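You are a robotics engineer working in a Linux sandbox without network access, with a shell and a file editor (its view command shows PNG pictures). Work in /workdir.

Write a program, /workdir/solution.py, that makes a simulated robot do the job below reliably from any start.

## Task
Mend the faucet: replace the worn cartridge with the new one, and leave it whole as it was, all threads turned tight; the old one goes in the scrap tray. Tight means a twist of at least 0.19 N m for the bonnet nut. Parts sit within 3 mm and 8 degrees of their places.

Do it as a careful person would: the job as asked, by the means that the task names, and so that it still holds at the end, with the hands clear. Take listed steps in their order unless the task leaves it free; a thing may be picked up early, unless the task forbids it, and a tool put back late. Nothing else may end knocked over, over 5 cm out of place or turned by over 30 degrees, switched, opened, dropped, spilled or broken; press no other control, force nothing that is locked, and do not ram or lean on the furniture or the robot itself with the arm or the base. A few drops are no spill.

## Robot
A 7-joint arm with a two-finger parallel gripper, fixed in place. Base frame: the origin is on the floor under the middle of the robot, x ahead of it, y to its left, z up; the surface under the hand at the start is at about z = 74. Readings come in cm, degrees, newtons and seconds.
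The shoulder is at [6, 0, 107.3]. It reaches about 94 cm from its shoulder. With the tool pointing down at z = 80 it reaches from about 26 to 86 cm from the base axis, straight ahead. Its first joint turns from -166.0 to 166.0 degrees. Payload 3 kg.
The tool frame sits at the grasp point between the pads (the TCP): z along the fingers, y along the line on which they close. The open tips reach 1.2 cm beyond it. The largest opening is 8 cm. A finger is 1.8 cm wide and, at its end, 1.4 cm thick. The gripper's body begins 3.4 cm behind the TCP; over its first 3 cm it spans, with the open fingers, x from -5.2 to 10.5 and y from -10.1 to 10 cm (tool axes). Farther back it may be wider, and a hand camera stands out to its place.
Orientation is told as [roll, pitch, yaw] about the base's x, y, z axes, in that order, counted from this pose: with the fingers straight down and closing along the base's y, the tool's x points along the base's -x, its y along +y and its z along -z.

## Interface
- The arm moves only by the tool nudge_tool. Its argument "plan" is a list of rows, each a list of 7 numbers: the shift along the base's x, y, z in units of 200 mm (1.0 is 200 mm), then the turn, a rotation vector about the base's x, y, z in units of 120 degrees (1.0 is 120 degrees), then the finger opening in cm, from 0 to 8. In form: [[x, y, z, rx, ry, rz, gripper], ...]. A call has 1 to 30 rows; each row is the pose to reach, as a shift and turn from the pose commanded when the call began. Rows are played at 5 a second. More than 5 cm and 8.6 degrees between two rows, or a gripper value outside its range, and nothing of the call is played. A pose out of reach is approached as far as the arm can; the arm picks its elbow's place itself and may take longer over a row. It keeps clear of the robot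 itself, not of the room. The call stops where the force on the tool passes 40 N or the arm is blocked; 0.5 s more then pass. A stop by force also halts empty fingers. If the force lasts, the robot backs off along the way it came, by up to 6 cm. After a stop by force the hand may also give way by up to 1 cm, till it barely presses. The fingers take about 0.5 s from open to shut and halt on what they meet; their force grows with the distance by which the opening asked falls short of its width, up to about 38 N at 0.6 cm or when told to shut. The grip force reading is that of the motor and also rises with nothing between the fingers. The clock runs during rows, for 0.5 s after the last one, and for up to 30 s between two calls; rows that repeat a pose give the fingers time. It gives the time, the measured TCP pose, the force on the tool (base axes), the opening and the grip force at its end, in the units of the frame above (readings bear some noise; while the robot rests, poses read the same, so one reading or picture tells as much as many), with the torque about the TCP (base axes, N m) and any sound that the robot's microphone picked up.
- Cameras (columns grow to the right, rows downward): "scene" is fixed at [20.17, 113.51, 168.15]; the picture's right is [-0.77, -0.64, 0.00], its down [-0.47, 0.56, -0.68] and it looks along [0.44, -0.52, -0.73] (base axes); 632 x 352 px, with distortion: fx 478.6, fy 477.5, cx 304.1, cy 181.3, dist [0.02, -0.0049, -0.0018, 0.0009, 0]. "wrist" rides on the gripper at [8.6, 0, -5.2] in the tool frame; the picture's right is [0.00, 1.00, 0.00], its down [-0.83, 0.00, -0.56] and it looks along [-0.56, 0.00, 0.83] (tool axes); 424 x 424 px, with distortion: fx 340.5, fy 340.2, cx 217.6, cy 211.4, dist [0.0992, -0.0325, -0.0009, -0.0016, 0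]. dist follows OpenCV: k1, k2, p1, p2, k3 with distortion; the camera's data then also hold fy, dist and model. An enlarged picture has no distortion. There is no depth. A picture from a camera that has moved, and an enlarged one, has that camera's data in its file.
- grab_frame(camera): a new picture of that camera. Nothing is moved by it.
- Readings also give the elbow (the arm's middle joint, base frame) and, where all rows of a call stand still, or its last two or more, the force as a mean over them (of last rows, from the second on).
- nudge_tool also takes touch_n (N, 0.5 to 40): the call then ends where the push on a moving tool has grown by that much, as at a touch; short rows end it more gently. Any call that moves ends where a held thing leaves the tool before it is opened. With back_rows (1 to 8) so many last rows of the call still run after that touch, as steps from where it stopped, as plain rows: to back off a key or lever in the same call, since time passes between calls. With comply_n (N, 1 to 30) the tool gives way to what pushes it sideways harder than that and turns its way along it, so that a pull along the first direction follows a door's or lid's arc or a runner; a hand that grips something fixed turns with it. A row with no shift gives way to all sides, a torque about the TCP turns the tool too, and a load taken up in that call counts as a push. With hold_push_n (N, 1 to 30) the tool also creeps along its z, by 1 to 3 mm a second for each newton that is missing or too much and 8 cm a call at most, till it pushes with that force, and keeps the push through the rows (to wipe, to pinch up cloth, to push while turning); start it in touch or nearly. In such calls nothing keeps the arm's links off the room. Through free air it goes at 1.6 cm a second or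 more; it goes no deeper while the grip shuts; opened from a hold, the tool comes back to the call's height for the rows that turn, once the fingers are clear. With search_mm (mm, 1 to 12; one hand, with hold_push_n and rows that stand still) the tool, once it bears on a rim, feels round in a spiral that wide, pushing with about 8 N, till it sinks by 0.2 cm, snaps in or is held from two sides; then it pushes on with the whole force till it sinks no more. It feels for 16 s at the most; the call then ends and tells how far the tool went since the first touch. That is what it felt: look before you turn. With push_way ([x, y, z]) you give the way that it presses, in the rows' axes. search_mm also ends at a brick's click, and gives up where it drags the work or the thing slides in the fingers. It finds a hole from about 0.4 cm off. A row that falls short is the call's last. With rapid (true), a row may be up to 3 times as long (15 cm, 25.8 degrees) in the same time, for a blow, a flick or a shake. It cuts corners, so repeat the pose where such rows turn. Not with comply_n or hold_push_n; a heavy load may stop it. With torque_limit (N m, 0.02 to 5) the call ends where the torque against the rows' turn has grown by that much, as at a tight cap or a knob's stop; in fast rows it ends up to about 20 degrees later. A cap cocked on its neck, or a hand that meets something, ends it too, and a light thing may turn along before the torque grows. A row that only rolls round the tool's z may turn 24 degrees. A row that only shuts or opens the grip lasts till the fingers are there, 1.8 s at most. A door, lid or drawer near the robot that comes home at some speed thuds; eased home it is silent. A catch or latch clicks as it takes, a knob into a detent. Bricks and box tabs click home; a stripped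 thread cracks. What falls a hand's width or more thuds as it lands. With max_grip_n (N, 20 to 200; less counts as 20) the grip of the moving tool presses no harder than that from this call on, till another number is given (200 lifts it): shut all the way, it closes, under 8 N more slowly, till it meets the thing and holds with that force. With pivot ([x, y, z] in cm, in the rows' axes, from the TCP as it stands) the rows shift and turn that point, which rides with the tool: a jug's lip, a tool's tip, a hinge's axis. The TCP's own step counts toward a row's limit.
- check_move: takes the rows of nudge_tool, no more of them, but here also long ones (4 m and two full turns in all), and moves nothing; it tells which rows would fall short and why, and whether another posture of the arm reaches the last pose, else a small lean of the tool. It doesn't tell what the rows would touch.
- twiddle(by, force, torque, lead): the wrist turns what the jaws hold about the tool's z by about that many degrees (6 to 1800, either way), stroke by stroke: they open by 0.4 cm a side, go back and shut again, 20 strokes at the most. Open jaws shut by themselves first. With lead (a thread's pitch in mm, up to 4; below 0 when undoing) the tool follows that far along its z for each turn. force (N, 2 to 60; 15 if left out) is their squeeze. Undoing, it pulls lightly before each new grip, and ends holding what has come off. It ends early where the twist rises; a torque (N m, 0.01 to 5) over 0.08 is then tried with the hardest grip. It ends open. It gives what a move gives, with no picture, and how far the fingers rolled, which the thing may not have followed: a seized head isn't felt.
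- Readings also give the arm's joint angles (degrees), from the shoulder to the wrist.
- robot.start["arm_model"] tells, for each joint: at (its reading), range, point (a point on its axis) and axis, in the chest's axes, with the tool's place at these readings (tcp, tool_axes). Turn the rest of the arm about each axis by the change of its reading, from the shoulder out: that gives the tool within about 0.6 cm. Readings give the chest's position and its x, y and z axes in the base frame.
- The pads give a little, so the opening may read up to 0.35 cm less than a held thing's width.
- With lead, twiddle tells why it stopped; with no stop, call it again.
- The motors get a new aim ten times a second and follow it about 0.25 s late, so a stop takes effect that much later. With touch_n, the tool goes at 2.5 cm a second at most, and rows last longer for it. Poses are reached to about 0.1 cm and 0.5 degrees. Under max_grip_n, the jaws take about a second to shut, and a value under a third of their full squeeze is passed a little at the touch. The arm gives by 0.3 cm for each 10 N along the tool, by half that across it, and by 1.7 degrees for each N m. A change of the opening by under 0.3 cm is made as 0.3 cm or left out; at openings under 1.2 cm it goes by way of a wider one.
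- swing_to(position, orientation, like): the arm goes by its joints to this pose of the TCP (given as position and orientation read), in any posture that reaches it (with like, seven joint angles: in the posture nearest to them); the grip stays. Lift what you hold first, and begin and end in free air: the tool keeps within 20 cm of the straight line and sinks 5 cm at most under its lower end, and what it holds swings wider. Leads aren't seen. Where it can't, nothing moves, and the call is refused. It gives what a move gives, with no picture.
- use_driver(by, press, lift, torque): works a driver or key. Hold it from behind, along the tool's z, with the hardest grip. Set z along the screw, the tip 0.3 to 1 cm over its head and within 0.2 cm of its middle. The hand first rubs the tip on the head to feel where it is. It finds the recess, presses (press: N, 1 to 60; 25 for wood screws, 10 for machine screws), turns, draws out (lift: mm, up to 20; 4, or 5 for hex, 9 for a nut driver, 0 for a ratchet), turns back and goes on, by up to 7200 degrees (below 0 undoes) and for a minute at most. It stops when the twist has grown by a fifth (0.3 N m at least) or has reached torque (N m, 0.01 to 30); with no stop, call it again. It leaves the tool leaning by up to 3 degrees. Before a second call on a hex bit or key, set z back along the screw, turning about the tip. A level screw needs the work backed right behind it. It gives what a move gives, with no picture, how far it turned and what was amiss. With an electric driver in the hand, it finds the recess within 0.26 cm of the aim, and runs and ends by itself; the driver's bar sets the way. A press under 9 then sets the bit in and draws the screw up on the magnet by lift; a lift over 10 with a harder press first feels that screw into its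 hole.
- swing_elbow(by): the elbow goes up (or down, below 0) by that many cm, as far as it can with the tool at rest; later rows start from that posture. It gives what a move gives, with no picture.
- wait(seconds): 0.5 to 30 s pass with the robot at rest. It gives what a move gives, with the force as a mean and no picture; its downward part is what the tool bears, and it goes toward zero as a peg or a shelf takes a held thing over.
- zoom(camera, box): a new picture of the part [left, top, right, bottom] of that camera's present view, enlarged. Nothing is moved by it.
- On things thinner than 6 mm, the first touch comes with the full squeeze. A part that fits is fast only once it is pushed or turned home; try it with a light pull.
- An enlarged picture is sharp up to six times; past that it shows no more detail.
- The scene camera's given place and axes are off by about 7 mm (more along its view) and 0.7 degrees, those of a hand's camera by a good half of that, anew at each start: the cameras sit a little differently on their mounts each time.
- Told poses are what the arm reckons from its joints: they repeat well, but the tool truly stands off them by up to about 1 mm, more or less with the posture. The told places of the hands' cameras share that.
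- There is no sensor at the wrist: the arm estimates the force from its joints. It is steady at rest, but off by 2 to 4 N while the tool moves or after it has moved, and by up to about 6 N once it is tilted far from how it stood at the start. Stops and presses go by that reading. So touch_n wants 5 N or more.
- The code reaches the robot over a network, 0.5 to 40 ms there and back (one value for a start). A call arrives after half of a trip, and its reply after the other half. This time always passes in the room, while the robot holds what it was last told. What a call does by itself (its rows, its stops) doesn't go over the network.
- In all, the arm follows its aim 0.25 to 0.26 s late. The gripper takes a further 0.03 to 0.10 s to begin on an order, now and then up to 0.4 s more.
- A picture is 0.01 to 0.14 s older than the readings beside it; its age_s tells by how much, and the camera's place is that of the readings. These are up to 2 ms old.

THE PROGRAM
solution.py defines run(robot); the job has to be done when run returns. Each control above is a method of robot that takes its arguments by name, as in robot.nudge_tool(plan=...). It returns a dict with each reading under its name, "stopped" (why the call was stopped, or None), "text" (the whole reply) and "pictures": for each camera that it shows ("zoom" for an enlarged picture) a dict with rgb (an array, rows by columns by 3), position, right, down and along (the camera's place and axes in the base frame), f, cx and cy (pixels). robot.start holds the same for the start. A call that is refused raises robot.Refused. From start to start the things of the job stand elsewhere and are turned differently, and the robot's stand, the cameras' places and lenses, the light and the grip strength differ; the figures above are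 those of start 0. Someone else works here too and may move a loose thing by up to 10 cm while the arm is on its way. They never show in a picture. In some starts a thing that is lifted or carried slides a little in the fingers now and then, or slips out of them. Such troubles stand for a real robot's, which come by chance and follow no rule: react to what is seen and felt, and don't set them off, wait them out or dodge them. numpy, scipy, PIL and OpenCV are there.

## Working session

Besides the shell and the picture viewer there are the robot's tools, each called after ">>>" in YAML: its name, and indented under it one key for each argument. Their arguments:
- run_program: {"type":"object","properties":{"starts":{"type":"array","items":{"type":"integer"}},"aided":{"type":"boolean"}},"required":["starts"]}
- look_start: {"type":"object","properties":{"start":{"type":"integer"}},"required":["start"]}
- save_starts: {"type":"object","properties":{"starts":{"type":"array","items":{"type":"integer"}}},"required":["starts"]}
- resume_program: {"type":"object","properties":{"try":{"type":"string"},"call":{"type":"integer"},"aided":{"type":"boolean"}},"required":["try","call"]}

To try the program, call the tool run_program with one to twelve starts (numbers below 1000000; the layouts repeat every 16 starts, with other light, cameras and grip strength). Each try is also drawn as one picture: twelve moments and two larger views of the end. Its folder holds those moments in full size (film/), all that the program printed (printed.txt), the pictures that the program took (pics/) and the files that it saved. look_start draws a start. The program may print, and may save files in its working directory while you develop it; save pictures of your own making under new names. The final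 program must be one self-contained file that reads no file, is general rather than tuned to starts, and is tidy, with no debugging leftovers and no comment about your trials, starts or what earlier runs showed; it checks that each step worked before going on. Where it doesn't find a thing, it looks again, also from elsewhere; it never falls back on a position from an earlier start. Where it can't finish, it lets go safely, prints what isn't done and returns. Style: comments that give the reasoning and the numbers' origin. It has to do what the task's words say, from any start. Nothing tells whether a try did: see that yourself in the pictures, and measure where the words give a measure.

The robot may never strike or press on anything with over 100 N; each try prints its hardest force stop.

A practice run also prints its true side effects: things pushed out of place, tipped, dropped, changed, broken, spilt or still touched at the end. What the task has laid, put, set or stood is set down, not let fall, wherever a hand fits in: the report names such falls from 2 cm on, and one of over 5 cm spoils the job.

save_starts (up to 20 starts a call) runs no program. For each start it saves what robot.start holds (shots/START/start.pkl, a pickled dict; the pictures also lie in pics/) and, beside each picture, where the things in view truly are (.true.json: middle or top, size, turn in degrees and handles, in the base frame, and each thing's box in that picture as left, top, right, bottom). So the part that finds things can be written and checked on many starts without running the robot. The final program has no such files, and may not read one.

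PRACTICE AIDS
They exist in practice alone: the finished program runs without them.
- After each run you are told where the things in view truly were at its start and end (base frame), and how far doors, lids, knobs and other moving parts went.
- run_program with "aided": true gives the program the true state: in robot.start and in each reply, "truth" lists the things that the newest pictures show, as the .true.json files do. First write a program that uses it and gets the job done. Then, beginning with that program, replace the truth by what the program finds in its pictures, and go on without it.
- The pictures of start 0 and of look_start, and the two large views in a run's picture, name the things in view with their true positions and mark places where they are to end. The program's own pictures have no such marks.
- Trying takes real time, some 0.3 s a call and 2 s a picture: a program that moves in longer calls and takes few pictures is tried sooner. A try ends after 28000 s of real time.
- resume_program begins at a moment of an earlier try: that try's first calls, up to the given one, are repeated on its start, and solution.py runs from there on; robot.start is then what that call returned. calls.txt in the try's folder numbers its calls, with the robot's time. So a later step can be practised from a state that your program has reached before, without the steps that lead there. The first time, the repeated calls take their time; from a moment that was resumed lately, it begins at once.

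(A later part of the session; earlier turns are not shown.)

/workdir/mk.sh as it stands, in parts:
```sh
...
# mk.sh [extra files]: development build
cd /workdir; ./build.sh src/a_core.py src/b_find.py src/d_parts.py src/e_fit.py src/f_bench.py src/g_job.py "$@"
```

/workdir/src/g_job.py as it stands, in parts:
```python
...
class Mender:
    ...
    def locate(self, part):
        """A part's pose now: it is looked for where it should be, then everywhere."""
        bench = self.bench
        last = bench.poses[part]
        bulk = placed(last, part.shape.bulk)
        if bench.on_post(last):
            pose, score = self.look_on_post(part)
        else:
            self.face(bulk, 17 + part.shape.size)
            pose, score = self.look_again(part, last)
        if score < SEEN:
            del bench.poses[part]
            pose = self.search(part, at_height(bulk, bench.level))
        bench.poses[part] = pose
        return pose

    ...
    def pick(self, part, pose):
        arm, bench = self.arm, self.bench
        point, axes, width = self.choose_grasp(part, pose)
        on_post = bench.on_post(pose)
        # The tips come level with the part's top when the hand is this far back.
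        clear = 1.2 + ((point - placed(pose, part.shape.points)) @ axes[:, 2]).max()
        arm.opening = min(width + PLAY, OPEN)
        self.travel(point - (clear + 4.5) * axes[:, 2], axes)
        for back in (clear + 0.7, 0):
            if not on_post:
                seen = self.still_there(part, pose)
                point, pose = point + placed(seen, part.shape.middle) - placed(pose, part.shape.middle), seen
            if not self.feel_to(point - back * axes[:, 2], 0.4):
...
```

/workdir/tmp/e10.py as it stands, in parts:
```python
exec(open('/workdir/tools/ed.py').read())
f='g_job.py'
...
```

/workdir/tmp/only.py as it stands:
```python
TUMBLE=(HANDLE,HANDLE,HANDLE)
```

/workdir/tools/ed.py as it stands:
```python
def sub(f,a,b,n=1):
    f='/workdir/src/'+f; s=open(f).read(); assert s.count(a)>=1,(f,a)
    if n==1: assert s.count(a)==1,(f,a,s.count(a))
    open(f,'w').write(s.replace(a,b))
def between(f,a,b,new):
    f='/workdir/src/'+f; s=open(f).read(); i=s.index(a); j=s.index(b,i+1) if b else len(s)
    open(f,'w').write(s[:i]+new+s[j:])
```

```bash
cd /workdir && python tools/tr.py '040*'; for r in 69 86; do echo == $r; grep -n -B7 -m2 "PRINT the arm was stopped" runs/040_start$r/log.txt | cut -c1-330; done
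```

```text
040_start68
   handle@64 t180: [0.50 t178/180 e0.1] G25@78 P103/-50 P102/-50 [0.48 t91/90 e0.1] G20@107 P23/-45 P27/-45 OK
   handle@153 t0: OK
   handle@195 t90: [0.48 t91/90 e0.1] G20@215 P27/-45*2 OK
040_start69
   handle@73 t90: [0.43 t90/90 e0.1] G-20@87 P91/-20*2 [0.56 t91/90 e0.2] G20@106 P26/-45 P27/-45 OK
   handle@151 t180: [0.51 t178/180 e0.1] G25@165 [0.51 t178/180 e0.1]the arm was stopped on its way; trying a [0.61 t177/180 e0.1] G25@173 [0.61 t177/180 e0.1]the arm was stopped on its way; trying a [0.62 t177/180 e0.1] G25@181 [0.62 t177/180 e0.1]the arm was stopped on its way; trying a [0.64 t177/180 e0.1] G25@189 [0.64 t177/180
   handle@262 t180: [0.62 t176/180 e0.2] G25@269 [0.62 t176/180 e0.2]the arm was stopped on its way; trying a [0.61 t176/180 e0.2] G25@277 [0.61 t176/180 e0.2]the arm was stopped on its way; trying a [0.62 t176/180 e0.2] G25@285 [0.62 t176/180 e0.2]the arm was stopped on its way; trying a [0.61 t176/180 e0.2] G25@293 [0.61 t176/180
040_start71
   handle@68 t180: [0.56 t178/180 e0.1] G-0@80 P108/-70*2 [0.49 t91/90 e0.2] G15@108 P29/-45*2 OK
   handle@152 t180: [0.51 t178/180 e0.1] G10@164 P114/-55*2 [0.47 t91/90 e0.1] G15@195 P29/-45 P30/-45 OK
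   handle@240 t180: [0.51 t178/180 e0.2] G25@253 P102/-50*2 [0.50 t90/90 e0.1] G15@284 P29/-45 P30/-45 OK
040_start86
   handle@71 t180: [0.59 t179/180 e0.1] G25@85 P101/-50*2 [0.47 t92/90 e0.1] G20@114 P27/-45 P25/-45 OK
   handle@161 t0: OK
   handle@192 t180: [0.47 t178/180 e0.1] G25@206 [0.47 t178/180 e0.1]the arm was stopped on its way; trying a [0.66 t178/180 e0.1] G25@215 [0.66 t178/180 e0.1]the arm was stopped on its way; trying a [0.68 t178/180 e0.1] G25@224 P102/-50 P99/-55 [0.47 t91/90 e0.1] G15@254 P29/-45 P30/-45 [0.72 t90/90 e0.1]the arm was stopped on its
== 69
245-162 follow<travel<face<search<locate<bring<_trial  t 275.2 p [-5.37, 44.6, 88.86] o [0.0, 0.0, 71.1] e [-0.01 -0.07  0.03] F [-1.0, 0.4, -1.2] Tz -0.31 w 8.0 0.1 J [77, 4, 27, 145, -4, 31, 36]  
246-163 zoom<zoom<close_up<search<locate<bring<_trial zoom {'camera': 'wrist', 'box': [75, 75, 361, 360]}
247-164 follow<travel<face<search<locate<bring<_trial  t 278.6 p [-0.31, 45.75, 88.8] o [0.2, -0.1, 131.1] e [-0.   -0.   -0.03] F [-2.0, 0.6, -0.7] Tz -0.24 w 8.0 0.0 J [65, 5, 32, 145, -5, 31, -30]  
248-165 zoom<zoom<close_up<search<locate<bring<_trial zoom {'camera': 'wrist', 'box': [74, 74, 360, 360]}
249-   # look_at handle 0.51 at [-3.48 48.37 75.22] tilt 178.2 yaw -70.3 err [ 0.02 -0.03 -0.08] tilt 180
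250-   # choose_grasp handle [-4.95 51.67 76.51] yaw 20 tilt [  0. -25.   0.] w 4.00
251-166 follow<travel<pick<bring<_trial<one  t 288.5 p [-7.55, 50.76, 83.68] o [0.0, -25.2, 19.6] e [-0.05 -0.    1.36] F [-0.7, 1.7, -1.6] Tz -0.17 w 6.2 0.0 J [132, 22, -22, 130, -32, 34, 119]  out of reach, approached as far as the arm can: row 19 (row 19: the arm would meet the robot's body; short by 
252:   # PRINT the arm was stopped on its way; trying again
--
256-170 follow<line<unwind<travel<face<locate<bring  t 294.0 p [-8.88, 50.2, 109.99] o [0.0, -25.2, 19.6] e [ 0.06  0.01 -0.01] F [-2.0, 1.9, -3.0] Tz -0.32 w 8.0 0.0 J [130, -4, -15, 120, -28, 69, 107]  
257-171 unwind<travel<face<locate<bring<_trial<one {'position': [0.7060762351095997, 61.77511560079119, 110.0], 'orientation': [0, 0, 94.90748929220041], 'like': [94.90748929220041, 15, 0, 95, 0, 70, 0]} t 297.3 p [0.74, 61.84, 110.03] o [0.0, 0.1, 94.9] e  F [-1.9, 0.2, 0.1] Tz -0.12 w 8.0 0.0 J [99, 12, -4, 99, 1, 69, -1]  
258-172 follow<travel<face<locate<bring<_trial<one  t 301.9 p [-2.8, 44.25, 89.15] o [-0.2, -0.2, 101.2] e [-0.06 -0.1  -0.05] F [-1.2, 1.3, -0.4] Tz -0.2 w 8.0 0.1 J [97, 2, 4, 147, -1, 31, 0]  
259-173 zoom<zoom<look_again<g<locate<bring<_trial zoom {'camera': 'wrist', 'box': [99, 94, 335, 330]}
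260-   # look_again handle 0.61 at [-3.49 48.37 75.22] tilt 177.4 yaw -70.7 err [ 0.01 -0.03 -0.08] tilt 180
261-   # choose_grasp handle [-4.95 51.68 76.48] yaw 19 tilt [  0. -25.   0.] w 4.01
262-174 follow<travel<pick<bring<_trial<one  t 305.6 p [-7.46, 50.72, 84.29] o [0.2, -25.1, 19.1] e [ 0.04 -0.07  2.02] F [-1.2, 1.8, -1.4] Tz -0.09 w 6.2 0.0 J [133, 22, -24, 131, -31, 34, 118]  out of reach, approached as far as the arm can: row 15 (row 15: the arm would meet the robot's body; short by 
263:   # PRINT the arm was stopped on its way; trying again
== 86
310-203 follow<travel<face<search<locate<bring<_trial  t 368.5 p [-22.73, 47.77, 90.07] o [-0.2, 0.0, 88.4] e [-0.06 -0.01 -0.02] F [0.3, 0.6, -2.6] Tz -0.07 w 8.02 0.1 J [85, 19, 36, 125, -18, 41, 45]  
311-204 zoom<zoom<close_up<search<locate<bring<_trial zoom {'camera': 'wrist', 'box': [75, 74, 360, 359]}
312-205 follow<travel<face<search<locate<bring<_trial  t 371.7 p [-17.88, 50.39, 90.13] o [-0.1, 0.0, 148.2] e [ 0.   -0.02  0.04] F [-0.3, 0.7, -1.0] Tz 0.06 w 8.02 0.0 J [68, 23, 48, 124, -26, 42, -15]  
313-206 zoom<zoom<close_up<search<locate<bring<_trial zoom {'camera': 'wrist', 'box': [76, 74, 360, 358]}
314-   # look_at handle 0.47 at [-21.81  52.25  75.4 ] tilt 178.5 yaw -63.5 err [0.09 0.05 0.1 ] tilt 180
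315-   # choose_grasp handle [-23.64  55.38  76.61] yaw 27 tilt [ -0. -25.  -0.] w 4.02
316-207 follow<travel<pick<bring<_trial<one  t 382.0 p [-25.05, 53.74, 85.4] o [-0.2, -22.1, 40.8] e [ 1.04 -0.42  2.92] F [1.7, 0.5, -0.1] Tz 0.18 w 6.19 0.0 J [112, 30, 13, 111, -43, 45, 114]  out of reach, approached as far as the arm can: row 18 (row 18: the arm would meet the robot's body; short by 
317:   # PRINT the arm was stopped on its way; trying again
--
322-212 unwind<travel<face<locate<bring<_trial<one {'position': [0.70893637199348, 61.784674155004225, 110.0], 'orientation': [0, 0, 94.88628626476003], 'like': [94.88628626476003, 15, 0, 95, 0, 70, 0]} t 390.8 p [0.71, 61.8, 110.05] o [0.1, 0.1, 94.9] e  F [-0.6, 2.0, -0.4] Tz 0.19 w 8.02 0.0 J [92, 12, 3, 99, -1, 69, 0]  
323-213 follow<travel<face<locate<bring<_trial<one  t 395.3 p [-19.7, 48.34, 90.43] o [-0.2, -0.2, 118.1] e [-0.02 -0.07 -0.03] F [0.7, 1.5, -1.8] Tz 0.05 w 8.02 0.0 J [106, 14, 12, 128, -5, 38, 3]  
324-214 follow<travel<face<locate<bring<_trial<one  t 396.3 p [-19.69, 48.37, 90.4] o [-0.1, -0.2, 118.1] e [-0.01 -0.04 -0.06] F [0.8, 1.6, -1.8] Tz 0.05 w 8.02 0.1 J [106, 14, 12, 128, -5, 38, 3]  
325-215 zoom<zoom<look_again<g<locate<bring<_trial zoom {'camera': 'wrist', 'box': [99, 93, 336, 330]}
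326-   # look_again handle 0.66 at [-21.87  52.25  75.42] tilt 177.9 yaw -65.1 err [0.03 0.05 0.12] tilt 180
327-   # choose_grasp handle [-23.63  55.44  76.59] yaw 25 tilt [ -0. -25.  -0.] w 4.03
328-216 follow<travel<pick<bring<_trial<one  t 400.7 p [-25.15, 53.44, 85.39] o [-0.4, -21.6, 38.4] e [ 0.96 -0.85  2.92] F [3.3, 1.1, -1.1] Tz 0.04 w 6.19 0.1 J [111, 31, 14, 111, -42, 46, 116]  out of reach, approached as far as the arm can: row 14 (row 14: the arm would meet the robot's body; short by 
329:   # PRINT the arm was stopped on its way; trying again
```

```bash
cd /workdir && grep -h "out of reach" runs/0[234]*/log.txt | sed -E 's/^[0-9]+ ([a-z_<]{0,38})[^ ]* .*t [0-9.]+ (p \[[^]]*\] o \[[^]]*\]).*(J \[[^]]*\]).*row [0-9]+: (.*)/\1 \2 \3 \4/' | awk '{k=$NF $(NF-3) int($3/3); print}' | cut -c1-175 | awk 'NR%3==1' | head -40; grep -rn "check_move" --include=*.py . | head -5; sed -n '/^27[0-9] /p' runs/040_start86/log.txt | grep -B1 "out of reach" | cut -c1-330
```

```text
441 follow<line<_tumble<_trial<one  t 707.1 p [69.98, 18.04, 85.48] o [-0.2, 38.1, 31.7] e [-0.02  0.03 -0.  ] F [1.6, -3.0, 0.0] Tz -0.31 w 2.2 40.7  out of reach, approached
526 follow<line<_tumble<_trial<one  t 903.9 p [23.99, 61.98, 86.49] o [-0.1, 42.1, 77.3] e [-0.02 -0.03 -0.04] F [-1.8, -0.6, -1.1] Tz 0.06 w 2.3 40.4  out of reach, approache
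92 follow<line<_tumble<_trial<one  t 152.1 p [-10.01, 65.94, 86.19] o [-0.3, 33.3, 109.1] e [-0.01 -0.08  0.06] F [-0.3, -0.5, -1.3] Tz 0.07 w 5.4 39.0  out of reach, approach
126 follow<travel<pick<bring<_trial<one  t 259.4 p [-15.97, 56.77, 85.49] o [0.2, -24.4, 24.3] e [ 0.25 -0.09  2.98] F [1.4, 1.2, 0.8] Tz 0.16 w 6.21 0.1  out of reach, approa
135 follow<travel<face<locate<bring<_trial<one  t 269.9 p [-20.52, 54.68, 89.74] o [0.1, -24.4, 24.4] e [-9.49  3.74  0.63] F [3.6, 1.6, 1.5] Tz 0.13 w 8.0 0.2  out of reach, 
144 follow<travel<face<locate<bring<_trial<one  t 280.2 p [-25.05, 52.58, 95.64] o [0.0, -24.5, 24.9] e [-14.02   1.64   6.53] F [3.3, 2.0, 1.0] Tz 0.08 w 8.0 0.1  out of reac
149 follow<line<back_off<bring<_trial<one  t 284.8 p [-25.06, 52.58, 95.63] o [0.0, -24.5, 24.9] e [ 1.5   0.7  -3.64] F [3.4, 2.4, 1.4] Tz 0.08 w 8.0 0.0  out of reach, appro
153 follow<travel<face<locate<bring<_trial<one  t 288.3 p [-25.05, 52.58, 95.63] o [0.0, -24.5, 24.9] e [-14.02   1.64   6.52] F [3.5, 2.5, 1.5] Tz 0.07 w 8.0 0.0  out of reac
158 follow<line<back_off<bring<_trial<one  t 292.9 p [-25.06, 52.58, 95.63] o [0.0, -24.5, 24.9] e [ 1.5   0.7  -3.64] F [3.3, 2.3, 1.5] Tz 0.08 w 8.0 0.1  out of reach, appro
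162 follow<travel<look_on_post<g<locate<_trial<one  t 296.4 p [-25.06, 52.58, 95.63] o [0.0, -24.5, 24.9] e [-33.45 -16.48  -0.9 ] F [3.4, 2.4, 1.6] Tz 0.08 w 8.0 0.1  out of 
167 follow<line<back_off<bring<_trial<one  t 300.9 p [-25.06, 52.58, 95.63] o [0.0, -24.5, 24.9] e [ 1.49  0.7  -3.64] F [3.4, 2.4, 1.5] Tz 0.07 w 8.0 0.0  out of reach, appro
171 follow<travel<look_on_post<g<locate<bring<_trial  t 304.4 p [-25.06, 52.58, 95.63] o [0.0, -24.5, 24.9] e [-33.45 -16.48  -0.9 ] F [3.5, 2.3, 1.5] Tz 0.07 w 8.0 0.0  out o
176 follow<line<back_off<bring<_trial<one  t 308.9 p [-25.06, 52.58, 95.63] o [0.0, -24.5, 24.9] e [ 1.5   0.7  -3.64] F [3.5, 2.4, 1.5] Tz 0.07 w 8.0 0.0  out of reach, appro
180 follow<travel<look_on_post<g<locate<bring<_trial  t 312.4 p [-25.06, 52.58, 95.63] o [0.0, -24.5, 24.9] e [-33.45 -16.48  -0.9 ] F [3.5, 2.5, 1.6] Tz 0.07 w 8.0 0.1  out o
185 follow<line<back_off<bring<_trial<one  t 317.0 p [-25.06, 52.58, 95.63] o [0.0, -24.5, 24.9] e [ 1.5   0.7  -3.64] F [3.4, 2.4, 1.5] Tz 0.07 w 8.0 0.1  out of reach, appro
189 follow<travel<look_on_post<g<locate<bring<_trial  t 320.5 p [-25.06, 52.58, 95.63] o [0.0, -24.5, 24.9] e [-33.45 -16.48  -0.9 ] F [3.4, 2.4, 1.6] Tz 0.06 w 8.0 0.1  out o
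194 follow<line<back_off<bring<_trial<one  t 325.0 p [-25.06, 52.58, 95.63] o [0.0, -24.5, 24.9] e [ 1.5   0.7  -3.64] F [3.4, 2.4, 1.6] Tz 0.07 w 8.0 0.1  out of reach, appro
198 follow<travel<look_on_post<g<locate<bring<_trial  t 328.5 p [-25.06, 52.58, 95.63] o [0.0, -24.5, 24.9] e [-33.45 -16.48  -0.9 ] F [3.4, 2.5, 1.6] Tz 0.07 w 8.0 0.0  out o
203 follow<line<back_off<_trial<one  t 333.1 p [-25.06, 52.58, 95.63] o [0.0, -24.5, 24.9] e [ 1.5   0.7  -3.64] F [3.3, 2.3, 1.5] Tz 0.07 w 8.0 0.0  out of reach, approached 
207 follow<travel<look_on_post<g<locate<bring<_trial  t 336.5 p [-25.06, 52.58, 95.63] o [0.0, -24.5, 24.9] e [-33.45 -16.48  -0.9 ] F [3.5, 2.3, 1.6] Tz 0.07 w 8.0 0.1  out o
212 follow<line<back_off<bring<_trial<one  t 341.1 p [-25.06, 52.58, 95.63] o [0.0, -24.5, 24.9] e [ 1.5   0.7  -3.64] F [3.4, 2.4, 1.6] Tz 0.07 w 8.0 0.0  out of reach, appro
216 follow<travel<look_on_post<g<locate<bring<_trial  t 344.5 p [-25.06, 52.58, 95.63] o [0.0, -24.5, 24.9] e [-33.45 -16.48  -0.9 ] F [3.4, 2.3, 1.7] Tz 0.07 w 8.0 0.1  out o
221 follow<line<back_off<bring<_trial<one  t 349.1 p [-25.06, 52.58, 95.63] o [0.0, -24.5, 24.9] e [ 1.5   0.7  -3.64] F [3.4, 2.2, 1.5] Tz 0.07 w 8.0 0.0  out of reach, appro
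225 follow<travel<look_on_post<g<locate<bring<_trial  t 352.6 p [-25.06, 52.58, 95.63] o [0.0, -24.5, 24.9] e [-33.45 -16.48  -0.9 ] F [3.4, 2.2, 1.6] Tz 0.07 w 8.0 0.1  out o
230 follow<line<back_off<bring<_trial<one  t 357.2 p [-25.05, 52.58, 95.63] o [0.0, -24.5, 24.9] e [ 1.51  0.7  -3.64] F [3.4, 2.3, 1.7] Tz 0.07 w 8.0 0.1  out of reach, appro
234 follow<travel<look_on_post<g<locate<bring<_trial  t 360.6 p [-25.06, 52.58, 95.63] o [0.0, -24.5, 24.9] e [-33.45 -16.48  -0.9 ] F [3.4, 2.3, 1.8] Tz 0.07 w 8.0 0.1  out o
239 follow<line<back_off<bring<_trial<one  t 365.2 p [-25.06, 52.58, 95.63] o [0.0, -24.5, 24.9] e [ 1.5   0.7  -3.64] F [3.5, 2.4, 1.7] Tz 0.07 w 8.0 0.0  out of reach, appro
243 follow<travel<look_on_post<g<locate<bring<_trial  t 368.7 p [-25.06, 52.58, 95.63] o [0.0, -24.5, 24.9] e [-33.45 -16.48  -0.9 ] F [3.4, 2.2, 1.7] Tz 0.07 w 8.0 0.1  out o
248 follow<line<back_off<bring<_trial<one  t 373.2 p [-25.06, 52.58, 95.63] o [0.0, -24.5, 24.9] e [ 1.5   0.7  -3.64] F [3.3, 2.3, 1.7] Tz 0.07 w 8.0 0.0  out of reach, appro
252 follow<travel<look_on_post<g<locate<bring<_trial  t 376.7 p [-25.06, 52.58, 95.63] o [0.0, -24.5, 24.9] e [-33.45 -16.48  -0.9 ] F [3.5, 2.3, 1.7] Tz 0.07 w 8.0 0.0  out o
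257 follow<line<back_off<bring<_trial<one  t 381.3 p [-25.05, 52.58, 95.63] o [0.0, -24.5, 24.9] e [ 1.51  0.7  -3.64] F [3.3, 2.4, 1.6] Tz 0.06 w 8.0 0.0  out of reach, appro
261 follow<travel<look_on_post<g<locate<bring<_trial  t 384.8 p [-25.06, 52.58, 95.63] o [0.0, -24.5, 24.9] e [-33.45 -16.48  -0.9 ] F [3.3, 2.2, 1.6] Tz 0.07 w 8.0 0.0  out o
266 follow<line<back_off<bring<_trial<one  t 389.3 p [-25.06, 52.58, 95.63] o [0.0, -24.5, 24.9] e [ 1.5   0.7  -3.64] F [3.2, 2.3, 1.6] Tz 0.07 w 8.0 0.0  out of reach, appro
270 follow<travel<look_on_post<g<locate<bring<_trial  t 392.8 p [-25.06, 52.58, 95.63] o [0.0, -24.5, 24.9] e [-33.45 -16.48  -0.9 ] F [3.2, 2.1, 1.6] Tz 0.07 w 8.0 0.1  out o
275 follow<line<back_off<bring<_trial<one  t 397.4 p [-25.05, 52.58, 95.63] o [0.0, -24.5, 24.9] e [ 1.51  0.7  -3.64] F [3.3, 2.3, 1.6] Tz 0.07 w 8.0 0.1  out of reach, appro
279 follow<travel<look_on_post<g<locate<_trial<one  t 400.8 p [-25.05, 52.58, 95.63] o [0.0, -24.5, 24.9] e [-33.44 -16.48  -0.9 ] F [3.4, 2.1, 1.6] Tz 0.08 w 8.0 0.1  out of 
284 follow<line<back_off<bring<_trial<one  t 405.4 p [-25.06, 52.58, 95.63] o [0.0, -24.5, 24.9] e [ 1.5   0.7  -3.64] F [3.4, 2.2, 1.6] Tz 0.08 w 8.0 0.0  out of reach, appro
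288 follow<travel<look_on_post<g<locate<bring<_trial  t 408.9 p [-25.05, 52.58, 95.63] o [0.0, -24.5, 24.9] e [-33.44 -16.48  -0.9 ] F [3.4, 2.3, 1.6] Tz 0.07 w 8.0 0.1  out o
293 follow<line<back_off<bring<_trial<one  t 413.4 p [-25.06, 52.58, 95.63] o [0.0, -24.5, 24.9] e [ 1.5   0.7  -3.64] F [3.4, 2.2, 1.7] Tz 0.08 w 8.0 0.0  out of reach, appro
297 follow<travel<look_on_post<g<locate<bring<_trial  t 416.9 p [-25.06, 52.58, 95.63] o [0.0, -24.5, 24.9] e [-33.45 -16.48  -0.9 ] F [3.4, 2.2, 1.5] Tz 0.08 w 8.0 0.2  out o
./runs/033_start68/solution.py:8:        print(name, robot.check_move(plan=rows))
./runs/032_start65/solution.py:8:        print(name, robot.check_move(plan=rows))
274 grip<back_off<bring<_trial<one  t 507.1 p [-21.07, 64.44, 80.9] o [0.0, 45.9, 174.5] e [ 0.05 -0.14 -0.32] F [3.0, -0.2, -1.7] Tz -0.04 w 7.98 0.1 J [116, 72, 16, 45, -48, 98, -41]  
275 follow<line<back_off<bring<_trial<one  t 509.4 p [-22.59, 64.61, 82.35] o [0.0, 45.8, 174.4] e [ 1.34 -0.11 -1.33] F [4.0, 0.7, -0.9] Tz -0.04 w 7.98 0.0 J [109, 84, 54, 33, -85, 113, -41] STOP stopped in row 4: the arm was blocked (arm near the robot's body); the comm out of reach, approached as far as the arm can: row 4 (r
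```

```bash
cd /workdir && cat runs/033_start68/printed.txt | cut -c1-700 | head -8; echo; sed -n '/^264 /,/^279 /p' runs/040_start86/log.txt | grep -v "  T " | sed -E 's/ e \[[^]]*\] F \[[^]]*\] Tz [-0-9.]+//' | cut -c1-300; grep -E "^(166|273|275)\b" runs/040_start69/calls.txt | cut -c1-400 | head -2
```

```text
start [52.96, 33.89, 89.54] [0.1, 27.3, 52.5] J [163.6, -81.4, -92.0, 90.1, -71.0, 113.4, 23.0] E [38.3, -0.89, 111.71] None ['mean force: [-0.14, -0.84, 1.27]']
up {'stopped': None, 'text': 'would fall short: row 1, 2, 3 (row 1: joint 1 at its end (1 is at the shoulder); short by 1.0 cm and 0.0 degrees; another posture of the arm reaches the last pose)', 'would fall short': 'row 1, 2, 3 (row 1: joint 1 at its end (1 is at the shoulder); short by 1.0 cm and 0.0 degrees; another posture of the arm reaches the last pose)', 'pictures': {}}
down {'stopped': None, 'text': 'every row is in reach', 'every row is in reach': '', 'pictures': {}}
elbow 10 [52.97, 33.89, 89.53] [0.1, 27.3, 52.5] J [163.7, -80.5, -92.8, 90.1, -70.2, 112.6, 22.7] E [38.31, -0.9, 112.11] None ['out of reach, approached as far as the arm can: row 1']
elbow -10 [52.96, 33.89, 89.53] [0.1, 27.3, 52.5] J [163.6, -84.3, -89.6, 89.9, -73.6, 115.8, 23.6] E [38.5, -0.9, 110.49] None ['out of reach, approached as far as the arm can: row 1']
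elbow 20 [52.98, 33.9, 89.57] [0.2, 27.4, 52.6] J [163.7, -80.7, -92.6, 89.9, -70.3, 113.0, 22.7] E [38.3, -0.81, 112.02] None ['out of reach, approached as far as the arm can: row 1']
swing [49.34, 12.23, 109.99] [0.0, 0.1, 15.8] J [39.0, -19.4, -21.4, 133.5, -7.6, 64.9, 6.2] E [5.4, -4.4, 139.71] None []

264 follow<travel<set_down<park<bring<_trial<one  t 493.1 p [-16.84, 64.06, 85.87] o [-0.1, 46.0, 174.5] w 3.88 41.8 J [114, 57, 10, 64, -43, 92, -42]  
265 follow<travel<set_down<park<bring<_trial<one  t 494.0 p [-16.85, 64.07, 85.94] o [-0.1, 45.9, 174.5] w 3.88 41.3 J [114, 57, 10, 64, -43, 92, -42]  
266 zoom<measure_load<g<set_down<park<bring<_trial zoom {'camera': 'wrist', 'box': [45, 75, 394, 424]}
   # measure_load handle 0.74 at [-16.03  60.43  85.9 ] tilt 29.8 yaw -90.0 err [-0.03  0.03 -0.1 ] tilt 29 pinch [ 0.68 -0.03 -0.15] 0.74/0.74
   # choose_placing handle [-16.68  64.09  74.96] tilt 30 hand yaw 175 tilt [ 0. 46. -0.]
267 follow<travel<set_down<park<bring<_trial<one  t 495.9 p [-16.83, 64.04, 80.92] o [-0.1, 45.9, 174.5] w 3.88 40.5 J [114, 62, 9, 62, -44, 90, -40]  
268 follow<line<feel_to<set_down<park<bring<_trial {'touch_n': 7.0} t 498.4 p [-16.82, 64.04, 77.12] o [-0.1, 45.9, 174.5] w 3.88 41.1 J [114, 67, 9, 59, -44, 88, -39]  
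269 follow<line<feel_to<set_down<park<bring<_trial {'touch_n': 7.0} t 501.3 p [-16.91, 64.1, 75.81] o [-0.1, 45.9, 174.5] w 3.88 41.2 J [115, 69, 9, 58, -44, 88, -39] STOP stopped in row 12: the force on the tool changed by as much as was asked; t 
270 follow<line<rise<let_go<set_down<park<bring  t 502.1 p [-16.9, 64.11, 75.81] o [-0.1, 45.9, 174.5] w 3.88 41.2 J [115, 69, 9, 58, -44, 88, -39]  
271 grip<let_go<set_down<park<bring<_trial<one  t 503.4 p [-16.84, 63.99, 75.82] o [-0.1, 45.9, 174.4] w 6.08 0.0 J [115, 69, 9, 58, -44, 88, -39]  
272 follow<line<draw_back<let_go<set_down<park<bring  t 505.1 p [-21.03, 64.49, 80.0] o [0.0, 45.9, 174.5] w 6.08 0.1 J [116, 73, 16, 44, -48, 98, -41]  
273 follow<travel<face<locate<bring<_trial<one  t 506.0 p [-21.12, 64.58, 81.22] o [-0.4, 45.8, 174.2] w 7.98 0.0 J [116, 72, 16, 45, -48, 98, -41] STOP stopped in row 2: the arm was blocked (arm near the robot's body); the comm 
   # PRINT the arm was stopped on its way; trying again
274 grip<back_off<bring<_trial<one  t 507.1 p [-21.07, 64.44, 80.9] o [0.0, 45.9, 174.5] w 7.98 0.1 J [116, 72, 16, 45, -48, 98, -41]  
275 follow<line<back_off<bring<_trial<one  t 509.4 p [-22.59, 64.61, 82.35] o [0.0, 45.8, 174.4] w 7.98 0.0 J [109, 84, 54, 33, -85, 113, -41] STOP stopped in row 4: the arm was blocked (arm near the robot's body); the comm out of reach, approached as far as the arm can: row 4 (row 4: the arm is str
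276 follow<line<unwind<travel<face<locate<bring  t 510.9 p [-22.53, 64.63, 94.31] o [0.1, 45.7, 174.4] w 7.98 0.0 J [108, 73, 54, 36, -81, 120, -45]  
277 follow<line<unwind<travel<face<locate<bring  t 513.1 p [-18.97, 56.66, 109.97] o [0.0, 45.7, 174.5] w 7.98 0.2 J [86, 51, 69, 69, -71, 128, -35]  
278 unwind<travel<face<locate<bring<_trial<one {'position': [0.70893637199348, 61.784674155004225, 110.0], 'orientation': [0, 0, 94.88628626476003], 'like': [94.88628626476003, 15, 0, 95, 0, 70, 0]} t 515.8 p [0.74, 61.73, 110.07] o [0.2, -0.1, 95.0] e  F [-1.1, 0.8, -2.5] Tz -0.02 w 7.98 0.0 J [94,
279 follow<travel<face<locate<bring<_trial<one  t 520.2 p [-13.98, 56.43, 91.95] o [-0.1, 0.1, 109.5] w 7.98 0.1 J [104, 20, 6, 116, -3, 44, 2]  
166 288.5 s nudge_tool
273 517.8 s nudge_tool
```

```bash
cd /workdir && cat > tmp/e11.py <<'EOF'
exec(open('/workdir/tools/ed.py').read())
f='g_job.py'
sub(f,'''        on_post = bench.on_post(pose)
        # The tips come''','''        self.mishaps.append((point, axes))      # struck out again once the part is held
        on_post = bench.on_post(pose)
        # The tips come''')
sub(f,'''        del bench.poses[part]
        if on_post:''','''        del bench.poses[part], self.mishaps[-1]
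        if on_post:''')
EOF
python tmp/e11.py && echo "TUMBLE=(HANDLE,HANDLE,DOME,LIMIT,NUT,RING,WORN,NEW)" > tmp/only.py; ./mk.sh src/dbg.py src/dbg_state.py src/t_tumble.py tmp/only.py
```

```text
built 1819 lines
```

>>> run_program:
  starts: [69,93,94,95]
  aided: true

```text
start 69: the program ran to its end; ended at 394 s after 215 calls; force stops 0; side effects: none; picture: runs/041_start69/film.png
truly, at the start (base frame, cm): new cartridge middle [18.8, 62.4, 78.1], turned -89.0 degrees; faucet handle middle [0.0, 66.4, 93.2], turned 0.0 degrees; trim dome middle [0.0, 70.0, 88.7], turned 0.0 degrees; scrap tray top [33.0, 71.0, 74.4], turned 0.0 degrees
truly, at the end (base frame, cm): new cartridge middle [18.8, 62.4, 78.1], turned -89.0 degrees; limit ring middle [0.0, 70.0, 91.5], turned 0.0 degrees; faucet handle middle [-15.6, 44.6, 75.6], turned 24.0 degrees; trim dome middle [0.0, 70.0, 88.7], turned 0.0 degrees; worn cartridge middle [0.0, 70.0, 89.8], turned 0.0 degrees; scrap tray top [33.0, 71.0, 74.4], turned 0.0 degrees
the arm was stopped on its way; trying again
the arm was stopped on its way; trying again
.  ]]), array([[ 0.76, -0.09,  0.64],
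       [-0.64,  0.08,  0.77],
       [-0.12, -0.99, -0.  ]]), array([[ 0.84, -0.1 ,  0.53],
       [-0.53,  0.06,  0.85],
       [-0.12, -0.99, -0.  ]]), array([[ 0.91, -0.11,  0.41],
       [-0.4 ,  0.05,  0.91],
       [-0.12, -0.99, -0.  ]]), array([[ 0.95, -0.12,  0.28],
       [-0.27,  0.03,  0.96],
       [-0.12, -0.99, -0.  ]]), array([[ 0.98, -0.12,  0.14],
       [-0.14,  0.02,  0.99],
       [-0.12, -0.99, -0.  ]])], colour='chrome', coloured=0.2, period=360, seat=17.95, width=4.0, pinch=(1.3, 0.6, 0.6), depth=0.6, steady=38, tail=(6.5, 0, 2.2))

start 93: the program ran to its end; ended at 1128 s after 598 calls; force stops 0; side effects: none; picture: runs/041_start93/film.png
truly, at the start (base frame, cm): new cartridge middle [71.6, 21.1, 78.1], turned 133.0 degrees; faucet handle middle [66.4, 40.0, 93.2], turned -90.0 degrees; trim dome middle [70.0, 40.0, 88.7], turned -90.0 degrees; scrap tray top [71.0, 7.0, 74.4], turned -90.0 degrees; scrap tray middle [71.0, 7.0, 75.5], turned -90.0 degrees
truly, at the end (base frame, cm): new cartridge middle [52.0, 8.1, 78.1], turned -36.0 degrees; pressure ring middle [33.5, 21.9, 74.4], turned -14.0 degrees; limit ring middle [50.0, 54.1, 74.4], turned -90.0 degrees; faucet handle middle [69.2, 17.9, 75.6], turned 2.0 degrees; bonnet nut middle [50.1, 41.2, 76.4], turned -26.0 degrees; trim dome middle [54.0, 24.1, 77.2], turned -89.0 degrees; worn cartridge middle [39.9, 54.1, 78.1], turned -84.0 degrees; scrap tray top [71.5, 7.7, 74.4], turned -90.0 degrees
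the handle slipped out of the fingers; trying again
the handle slipped out of the fingers; trying again
the hand met something over the handle; trying again
the hand met something over the handle; trying again
the hand met something over the handle; trying again
the hand met something over the handle; trying again
the hand met something over the handle; trying again
the hand met something over the handle; trying again
the hand met something over the handle; trying again
the hand met something over the handle; trying again
the hand met something over the handle; trying again
the hand met something over the handle; trying again
the hand met something over the handle; trying again
TROUBLE the handle did not get to its place
the faucet is mended

start 94: the program ran to its end; ended at 925 s after 529 calls; force stops 0; side effects: none; picture: runs/041_start94/film.png
truly, at the start (base frame, cm): new cartridge middle [25.5, 68.9, 78.1], turned 52.0 degrees; faucet handle middle [10.0, 66.4, 93.2], turned 0.0 degrees; trim dome middle [10.0, 70.0, 88.7], turned 0.0 degrees; scrap tray top [37.5, 67.7, 74.4], turned 77.0 degrees
truly, at the end (base frame, cm): new cartridge middle [40.0, 42.0, 78.1], turned 160.0 degrees; pressure ring middle [4.7, 41.7, 74.4], turned 8.0 degrees; limit ring middle [-2.9, 45.7, 74.4], turned -15.0 degrees; faucet handle middle [-6.1, 62.0, 75.3], turned 14.0 degrees; bonnet nut middle [-14.0, 46.0, 76.4], turned 120.0 degrees; trim dome middle [24.1, 48.0, 77.2], turned -163.0 degrees; worn cartridge middle [-18.0, 64.0, 78.1], turned 3.0 degrees; scrap tray top [37.6, 68.1, 74.4], turned 75.0 degrees
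the faucet is mended

start 95: the program ran to its end; ended at 839 s after 457 calls; force stops 0; side effects: none; picture: runs/041_start95/film.png
truly, at the start (base frame, cm): new cartridge middle [75.4, 34.4, 78.1], turned 74.0 degrees; faucet handle middle [61.4, 45.0, 93.2], turned -90.0 degrees; trim dome middle [65.0, 45.0, 88.7], turned -90.0 degrees; scrap tray top [61.4, 25.2, 74.4], turned -99.0 degrees
truly, at the end (base frame, cm): 
the new cartridge slipped out of the fingers; trying again
the faucet is mended
```

```bash
cd /workdir && python tools/tr.py '041*' | cut -c1-260; grep -A14 Traceback runs/041_start69/log.txt | cut -c1-150 | tail -9; grep -B12 Traceback runs/041_start69/log.txt | sed -E 's/ e \[[^]]*\] F \[[^]]*\] Tz [-0-9.]+//' | cut -c1-220; grep -A30 Traceback runs/041_start69/log.txt | grep -E "File|Error" | cut -c1-150 | tail -5
```

```text
041_start69
   handle@73 t180: [0.58 t177/180 e0.2] G20@87 P108/-55 P107/-50 [0.45 t91/90 e0.1] G15@117 P29/-45*2 OK
   handle@163 t180: [0.56 t178/180 e0.1] G25@177 [0.56 t178/180 e0.1]the arm was stopped on its way; trying a [0.62 t178/180 e0.1] G25@186 P105/-50 P103/-50 [0.52 t91/90 e0.3]the arm was stopped on its way; trying a [0.52 t91/90 e0.3].  ]]), array([[ 0.76, -0.
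041_start93
   handle@68 t180: [0.58 t178/180 e0.1] G25@82 P103/-50*2 [0.46 t91/90 e0.1] G15@111 P29/-45 slip [0.56 t178/180 e0.1] G25@136 P103/-50*2 [0.46 t92/90 e0.1] G20@165 P27/-45*2 OK
   handle@210 t90: [0.51 t89/90 e0.2] G15@224 P28/-45 slip [0.59 t91/90 e0.1] G10@250 met [0.59 t90/90 e0.1] G-44@259 met [0.59 t90/90 e0.2] G25@269 met [0.58 t90/90 e0.2] G-14@278 met [0.61 t90/90 e0.2] G18@287 met [0.61 t90/90 e0.2] G-18@296 met [0.62 t89/90
   dome@361 t90: [0.69 t90/90 e0.1] G30@381 P0/-55*2 OK
   limit ring@412 t39: P0/0*2 OK
   bonnet nut@481 t0: OK
   pressure ring@499 t180: OK
   worn cartridge@524 t40: P0/0*2 OK
   new cartridge@557 t90: [0.63 t90/90 e0.1] G5@568 P16/-70 P15/-70 OK
041_start94
   handle@71 t180: [0.53 t178/180 e0.1] G-0@85 P123/-55 P122/-55 [0.63 t179/180 e0.1] G25@113 P103/-50*2 [0.50 t91/90 e0.1] G20@140 P27/-45*2 OK
   handle@185 t90: [0.52 t91/90 e0.1] G-25@199 P90/-25 P93/-20 [0.48 t92/90 e0.2] G20@218 P26/-45 P27/-45 OK
   dome@261 t90: [0.63 t90/90 e0.1] G30@274 P0/-60*2 OK
   limit ring@307 t0: OK
   bonnet nut@375 t90: [0.69 t90/90 e0.1] G20@387 P6/-65 P0/-65 OK
   pressure ring@419 t0: OK
   worn cartridge@444 t37: P0/0*2 OK
   new cartridge@475 t90: [0.70 t91/90 e0.1] G-0@487 P92/0 P91/0 [0.67 t90/90 e0.1] G25@508 P0/-65*2 OK
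041_start95
   handle@68 t0: OK
   handle@97 t180: [0.48 t178/180 e0.0] G25@132 P102/-50*2 [0.54 t91/90 e0.1] G15@160 P29/-45*2 OK
   dome@200 t66: P0/0*2 OK
   limit ring@226 t0: OK
   bonnet nut@292 t33: P0/0*2 OK
   pressure ring@323 t50: OK
   worn cartridge@350 t0: [0.56 t91/0 e32.1] G-0@364 P91/0*2 OK
   new cartridge@402 t0: [0.62 t91/0 e26.3] G-5@413 P91/-5 slip [0.74 t90/90 e0.1] G25@437 P0/-65*2 OK
    ~~~~~~~~~~~^^
  File "solution.py", line 1765, in one
    NOTES['step'] = k; f()
                       ~^^
  File "solution.py", line 1806, in _trial
    self.bring(part, self.park, lambda p, pose: self.is_off(p, pose) and _upright(p, pose))
    ~~~~~~~~~~^^^^^^^^^^^^^^^^^^^^^^^^^^^^^^^^^^^^^^^^^^^^^^^^^^^^^^^^^^^^^^^^^^^^^^^^^^^^^
  File "solution.py", line 1587, in bring
    pose = self.locate(part)
208 follow<travel<face<search<locate<bring<_trial  t 379.5 p [-10.93, 37.66, 91.98] o [0.0, 0.0, 114.4] w 8.0 0.0 J [114, -8, 0, 153, 0, 34, 0]  
209 look<search<locate<bring<_trial<one grab_frame {'camera': 'wrist'}
210 zoom<zoom<close_up<search<locate<bring<_trial zoom {'camera': 'wrist', 'box': [73, 131, 304, 362]}
   # look_at handle 0.50 at [-15.61  44.71  75.2 ] tilt 90.4 yaw -156.0 err [-0.01  0.11 -0.4 ] tilt 90
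211 zoom<zoom<close_up<search<locate<bring<_trial zoom {'camera': 'wrist', 'box': [108, 0, 424, 316]}
   # look_at handle 0.01 at [-16.07  31.1   75.5 ] tilt 90.1 yaw 8.3 err [ -0.47 -13.5   -0.1 ] tilt 90
212 zoom<zoom<close_up<search<locate<bring<_trial zoom {'camera': 'wrist', 'box': [151, 102, 393, 344]}
   # look_at handle 0.52 at [-15.59  44.7   75.25] tilt 90.8 yaw -156.3 err [ 0.01  0.1  -0.35] tilt 90
213 follow<travel<face<search<locate<bring<_trial  t 389.7 p [-13.91, 39.08, 85.78] o [0.2, -0.1, 91.1] w 8.0 0.0 J [116, 6, 1, 149, 0, 25, 26]  out of reach, approached as far as the arm can: row 6 (row 6: the arm would
   # PRINT the arm was stopped on its way; trying again
214 grip<back_off<bring<_trial<one  t 390.9 p [-13.92, 39.08, 85.73] o [0.2, 0.0, 91.2] w 8.0 0.1 J [116, 6, 1, 149, 0, 24, 26]  
215 follow<line<back_off<bring<_trial<one  t 394.0 p [-13.93, 39.13, 89.69] o [0.1, -0.1, 91.1] w 8.0 0.0 J [25, 13, 89, 148, -23, 34, 42]  
Traceback (most recent call last):
  File "solution.py", line 1765, in one
  File "solution.py", line 1806, in _trial
  File "solution.py", line 1587, in bring
  File "solution.py", line 1224, in locate
KeyError: Part(name='handle', shape=<<run_path>.Shape object at 0x7feb64e6ecf0>, rests=[array([[1., 0., 0.],
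```

```bash
cd /workdir && grep -n -B22 -m2 "PRINT the hand met" runs/041_start93/log.txt | sed -E 's/ e \[[^]]*\] F \[[^]]*\] Tz [-0-9.]+//; s/ J \[[^]]*\]//' | grep -v " zoom" | cut -c1-200 | tail -32; grep "choose_grasp handle" runs/041_start93/log.txt | tail -12 | cut -c1-100
```

```text
383-242 look<search<locate<bring<_trial<one grab_frame {'camera': 'wrist'}
385-   # look_at handle 0.68 at [69.21 17.87 75.56] tilt 90.8 yaw 2.2 err [ 0.01 -0.03 -0.04] tilt 90
387-   # look_at handle 0.22 at [66.69 34.96 78.34] tilt 179.8 yaw 34.6 err [-2.51 17.06  2.74] tilt 90
389-   # look_at handle 0.08 at [72.86 48.41 75.51] tilt 90.1 yaw 11.6 err [ 3.66 30.51 -0.09] tilt 90
391-   # look_at handle 0.16 at [77.43 43.9  75.33] tilt 179.6 yaw 39.1 err [ 8.23 26.   -0.27] tilt 90
392-247 follow<travel<face<search<locate<bring<_trial  t 458.9 p [63.34, 18.42, 90.14] o [0.1, 0.0, -14.7] w 7.99 0.2  
394-249 follow<travel<face<search<locate<bring<_trial  t 462.3 p [64.79, 13.69, 90.16] o [0.0, -0.1, 45.6] w 7.99 0.1  
396-   # look_at handle 0.59 at [69.25 17.84 75.52] tilt 90.7 yaw 2.2 err [ 0.05 -0.06 -0.08] tilt 90
397-   # choose_grasp handle [65.4  18.35 76.6 ] yaw 94 tilt [-22.11  -9.55  -0.  ] w 4.00
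398-251 follow<travel<pick<bring<_trial<one  t 476.1 p [62.74, 17.04, 83.18] o [-22.3, -9.1, 95.4] w 6.21 0.1  
400-   # look_again handle 0.53 at [69.24 17.89 75.45] tilt 91.6 yaw 2.7 err [ 0.04 -0.01 -0.15] tilt 90
401-253 follow<line<feel_to<pick<bring<_trial<one {'touch_n': 7.0} t 478.7 p [64.11, 17.69, 79.72] o [-22.4, -9.0, 95.4] w 6.21 0.0  
403-   # look_again handle 0.55 at [69.27 17.94 75.46] tilt 91.1 yaw 2.8 err [ 0.07  0.04 -0.14] tilt 90
404-255 follow<line<feel_to<pick<bring<_trial<one {'touch_n': 7.0} t 481.3 p [65.29, 18.24, 76.96] o [-22.2, -9.0, 95.4] w 6.21 0.1 STOP stopped in row 9: the force on the tool changed by as much as w
405:   # PRINT the hand met something over the handle; trying again
406-256 grip<back_off<bring<_trial<one  t 482.7 p [65.44, 18.32, 77.27] o [-22.3, -9.0, 95.4] w 7.91 0.0  
407-257 follow<line<back_off<bring<_trial<one  t 484.2 p [63.95, 17.57, 80.86] o [-22.2, -9.0, 95.4] w 7.99 0.1  
408-258 follow<travel<face<locate<bring<_trial<one  t 488.0 p [63.54, 15.93, 89.99] o [0.1, -0.1, 15.7] w 7.99 0.0  
410-   # look_again handle 0.59 at [69.26 17.84 75.45] tilt 90.1 yaw 2.0 err [ 0.06 -0.06 -0.15] tilt 90
411-   # choose_grasp handle [66.09 18.06 76.41] yaw -83 tilt [13.31 44.28  0.  ] w 5.02
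412-260 follow<travel<pick<bring<_trial<one  t 494.5 p [65.2, 12.51, 81.8] o [16.5, 43.8, -76.5] w 7.21 0.1  
413-261 follow<travel<pick<bring<_trial<one  t 495.2 p [65.2, 12.5, 81.82] o [16.5, 43.8, -76.5] w 7.21 0.0  
415-   # look_again handle 0.43 at [69.23 17.85 75.43] tilt 89.6 yaw 2.1 err [ 0.03 -0.05 -0.17] tilt 90
416-263 follow<line<feel_to<pick<bring<_trial<one {'touch_n': 7.0} t 497.9 p [65.59, 15.24, 79.14] o [16.5, 43.8, -76.5] w 7.21 0.1  
418-   # look_again handle 0.49 at [69.24 17.83 75.43] tilt 89.1 yaw 1.7 err [ 0.04 -0.07 -0.17] tilt 90
419-265 follow<line<feel_to<pick<bring<_trial<one {'touch_n': 7.0} t 500.1 p [65.9, 16.94, 77.57] o [16.4, 43.6, -76.5] w 7.21 0.0 STOP stopped in row 8: the force on the tool changed by as much as wa
420-         T scrap tray [71.2, 7.3, 75.5] yaw -90.0 tilt 0
421:   # PRINT the hand met something over the handle; trying again
   # choose_grasp handle [53.76 18.94 76.37] yaw -66 tilt [ -0. -15.   0.] w 4.00
   # choose_grasp handle [65.4  18.35 76.6 ] yaw 94 tilt [-22.11  -9.55  -0.  ] w 4.00
   # choose_grasp handle [66.09 18.06 76.41] yaw -83 tilt [13.31 44.28  0.  ] w 5.02
   # choose_grasp handle [65.85 18.02 76.73] yaw 65 tilt [-19.61 -25.4    0.  ] w 5.34
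   # choose_grasp handle [65.37 18.61 76.57] yaw 89 tilt [-22.24  14.26  -0.  ] w 4.00
   # choose_grasp handle [65.36 18.17 76.51] yaw 112 tilt [-21.59 -18.14  -0.  ] w 4.42
   # choose_grasp handle [65.4  18.12 76.46] yaw -68 tilt [21.59 18.12  0.  ] w 4.42
   # choose_grasp handle [66.11 17.71 76.37] yaw 47 tilt [  0. -25.   0.] w 5.27
   # choose_grasp handle [66.01 18.18 76.61] yaw 61 tilt [-18.97  -6.18  -0.  ] w 5.34
   # choose_grasp handle [65.41 18.34 76.49] yaw 94 tilt [-22.11  -9.5    0.  ] w 4.00
   # choose_grasp handle [65.14 18.42 76.36] yaw 119 tilt [-19.59  25.43   0.  ] w 4.58
   # choose_grasp handle [72.63 16.91 75.49] yaw -57 tilt [ 0. 40. -0.] w 4.52
```

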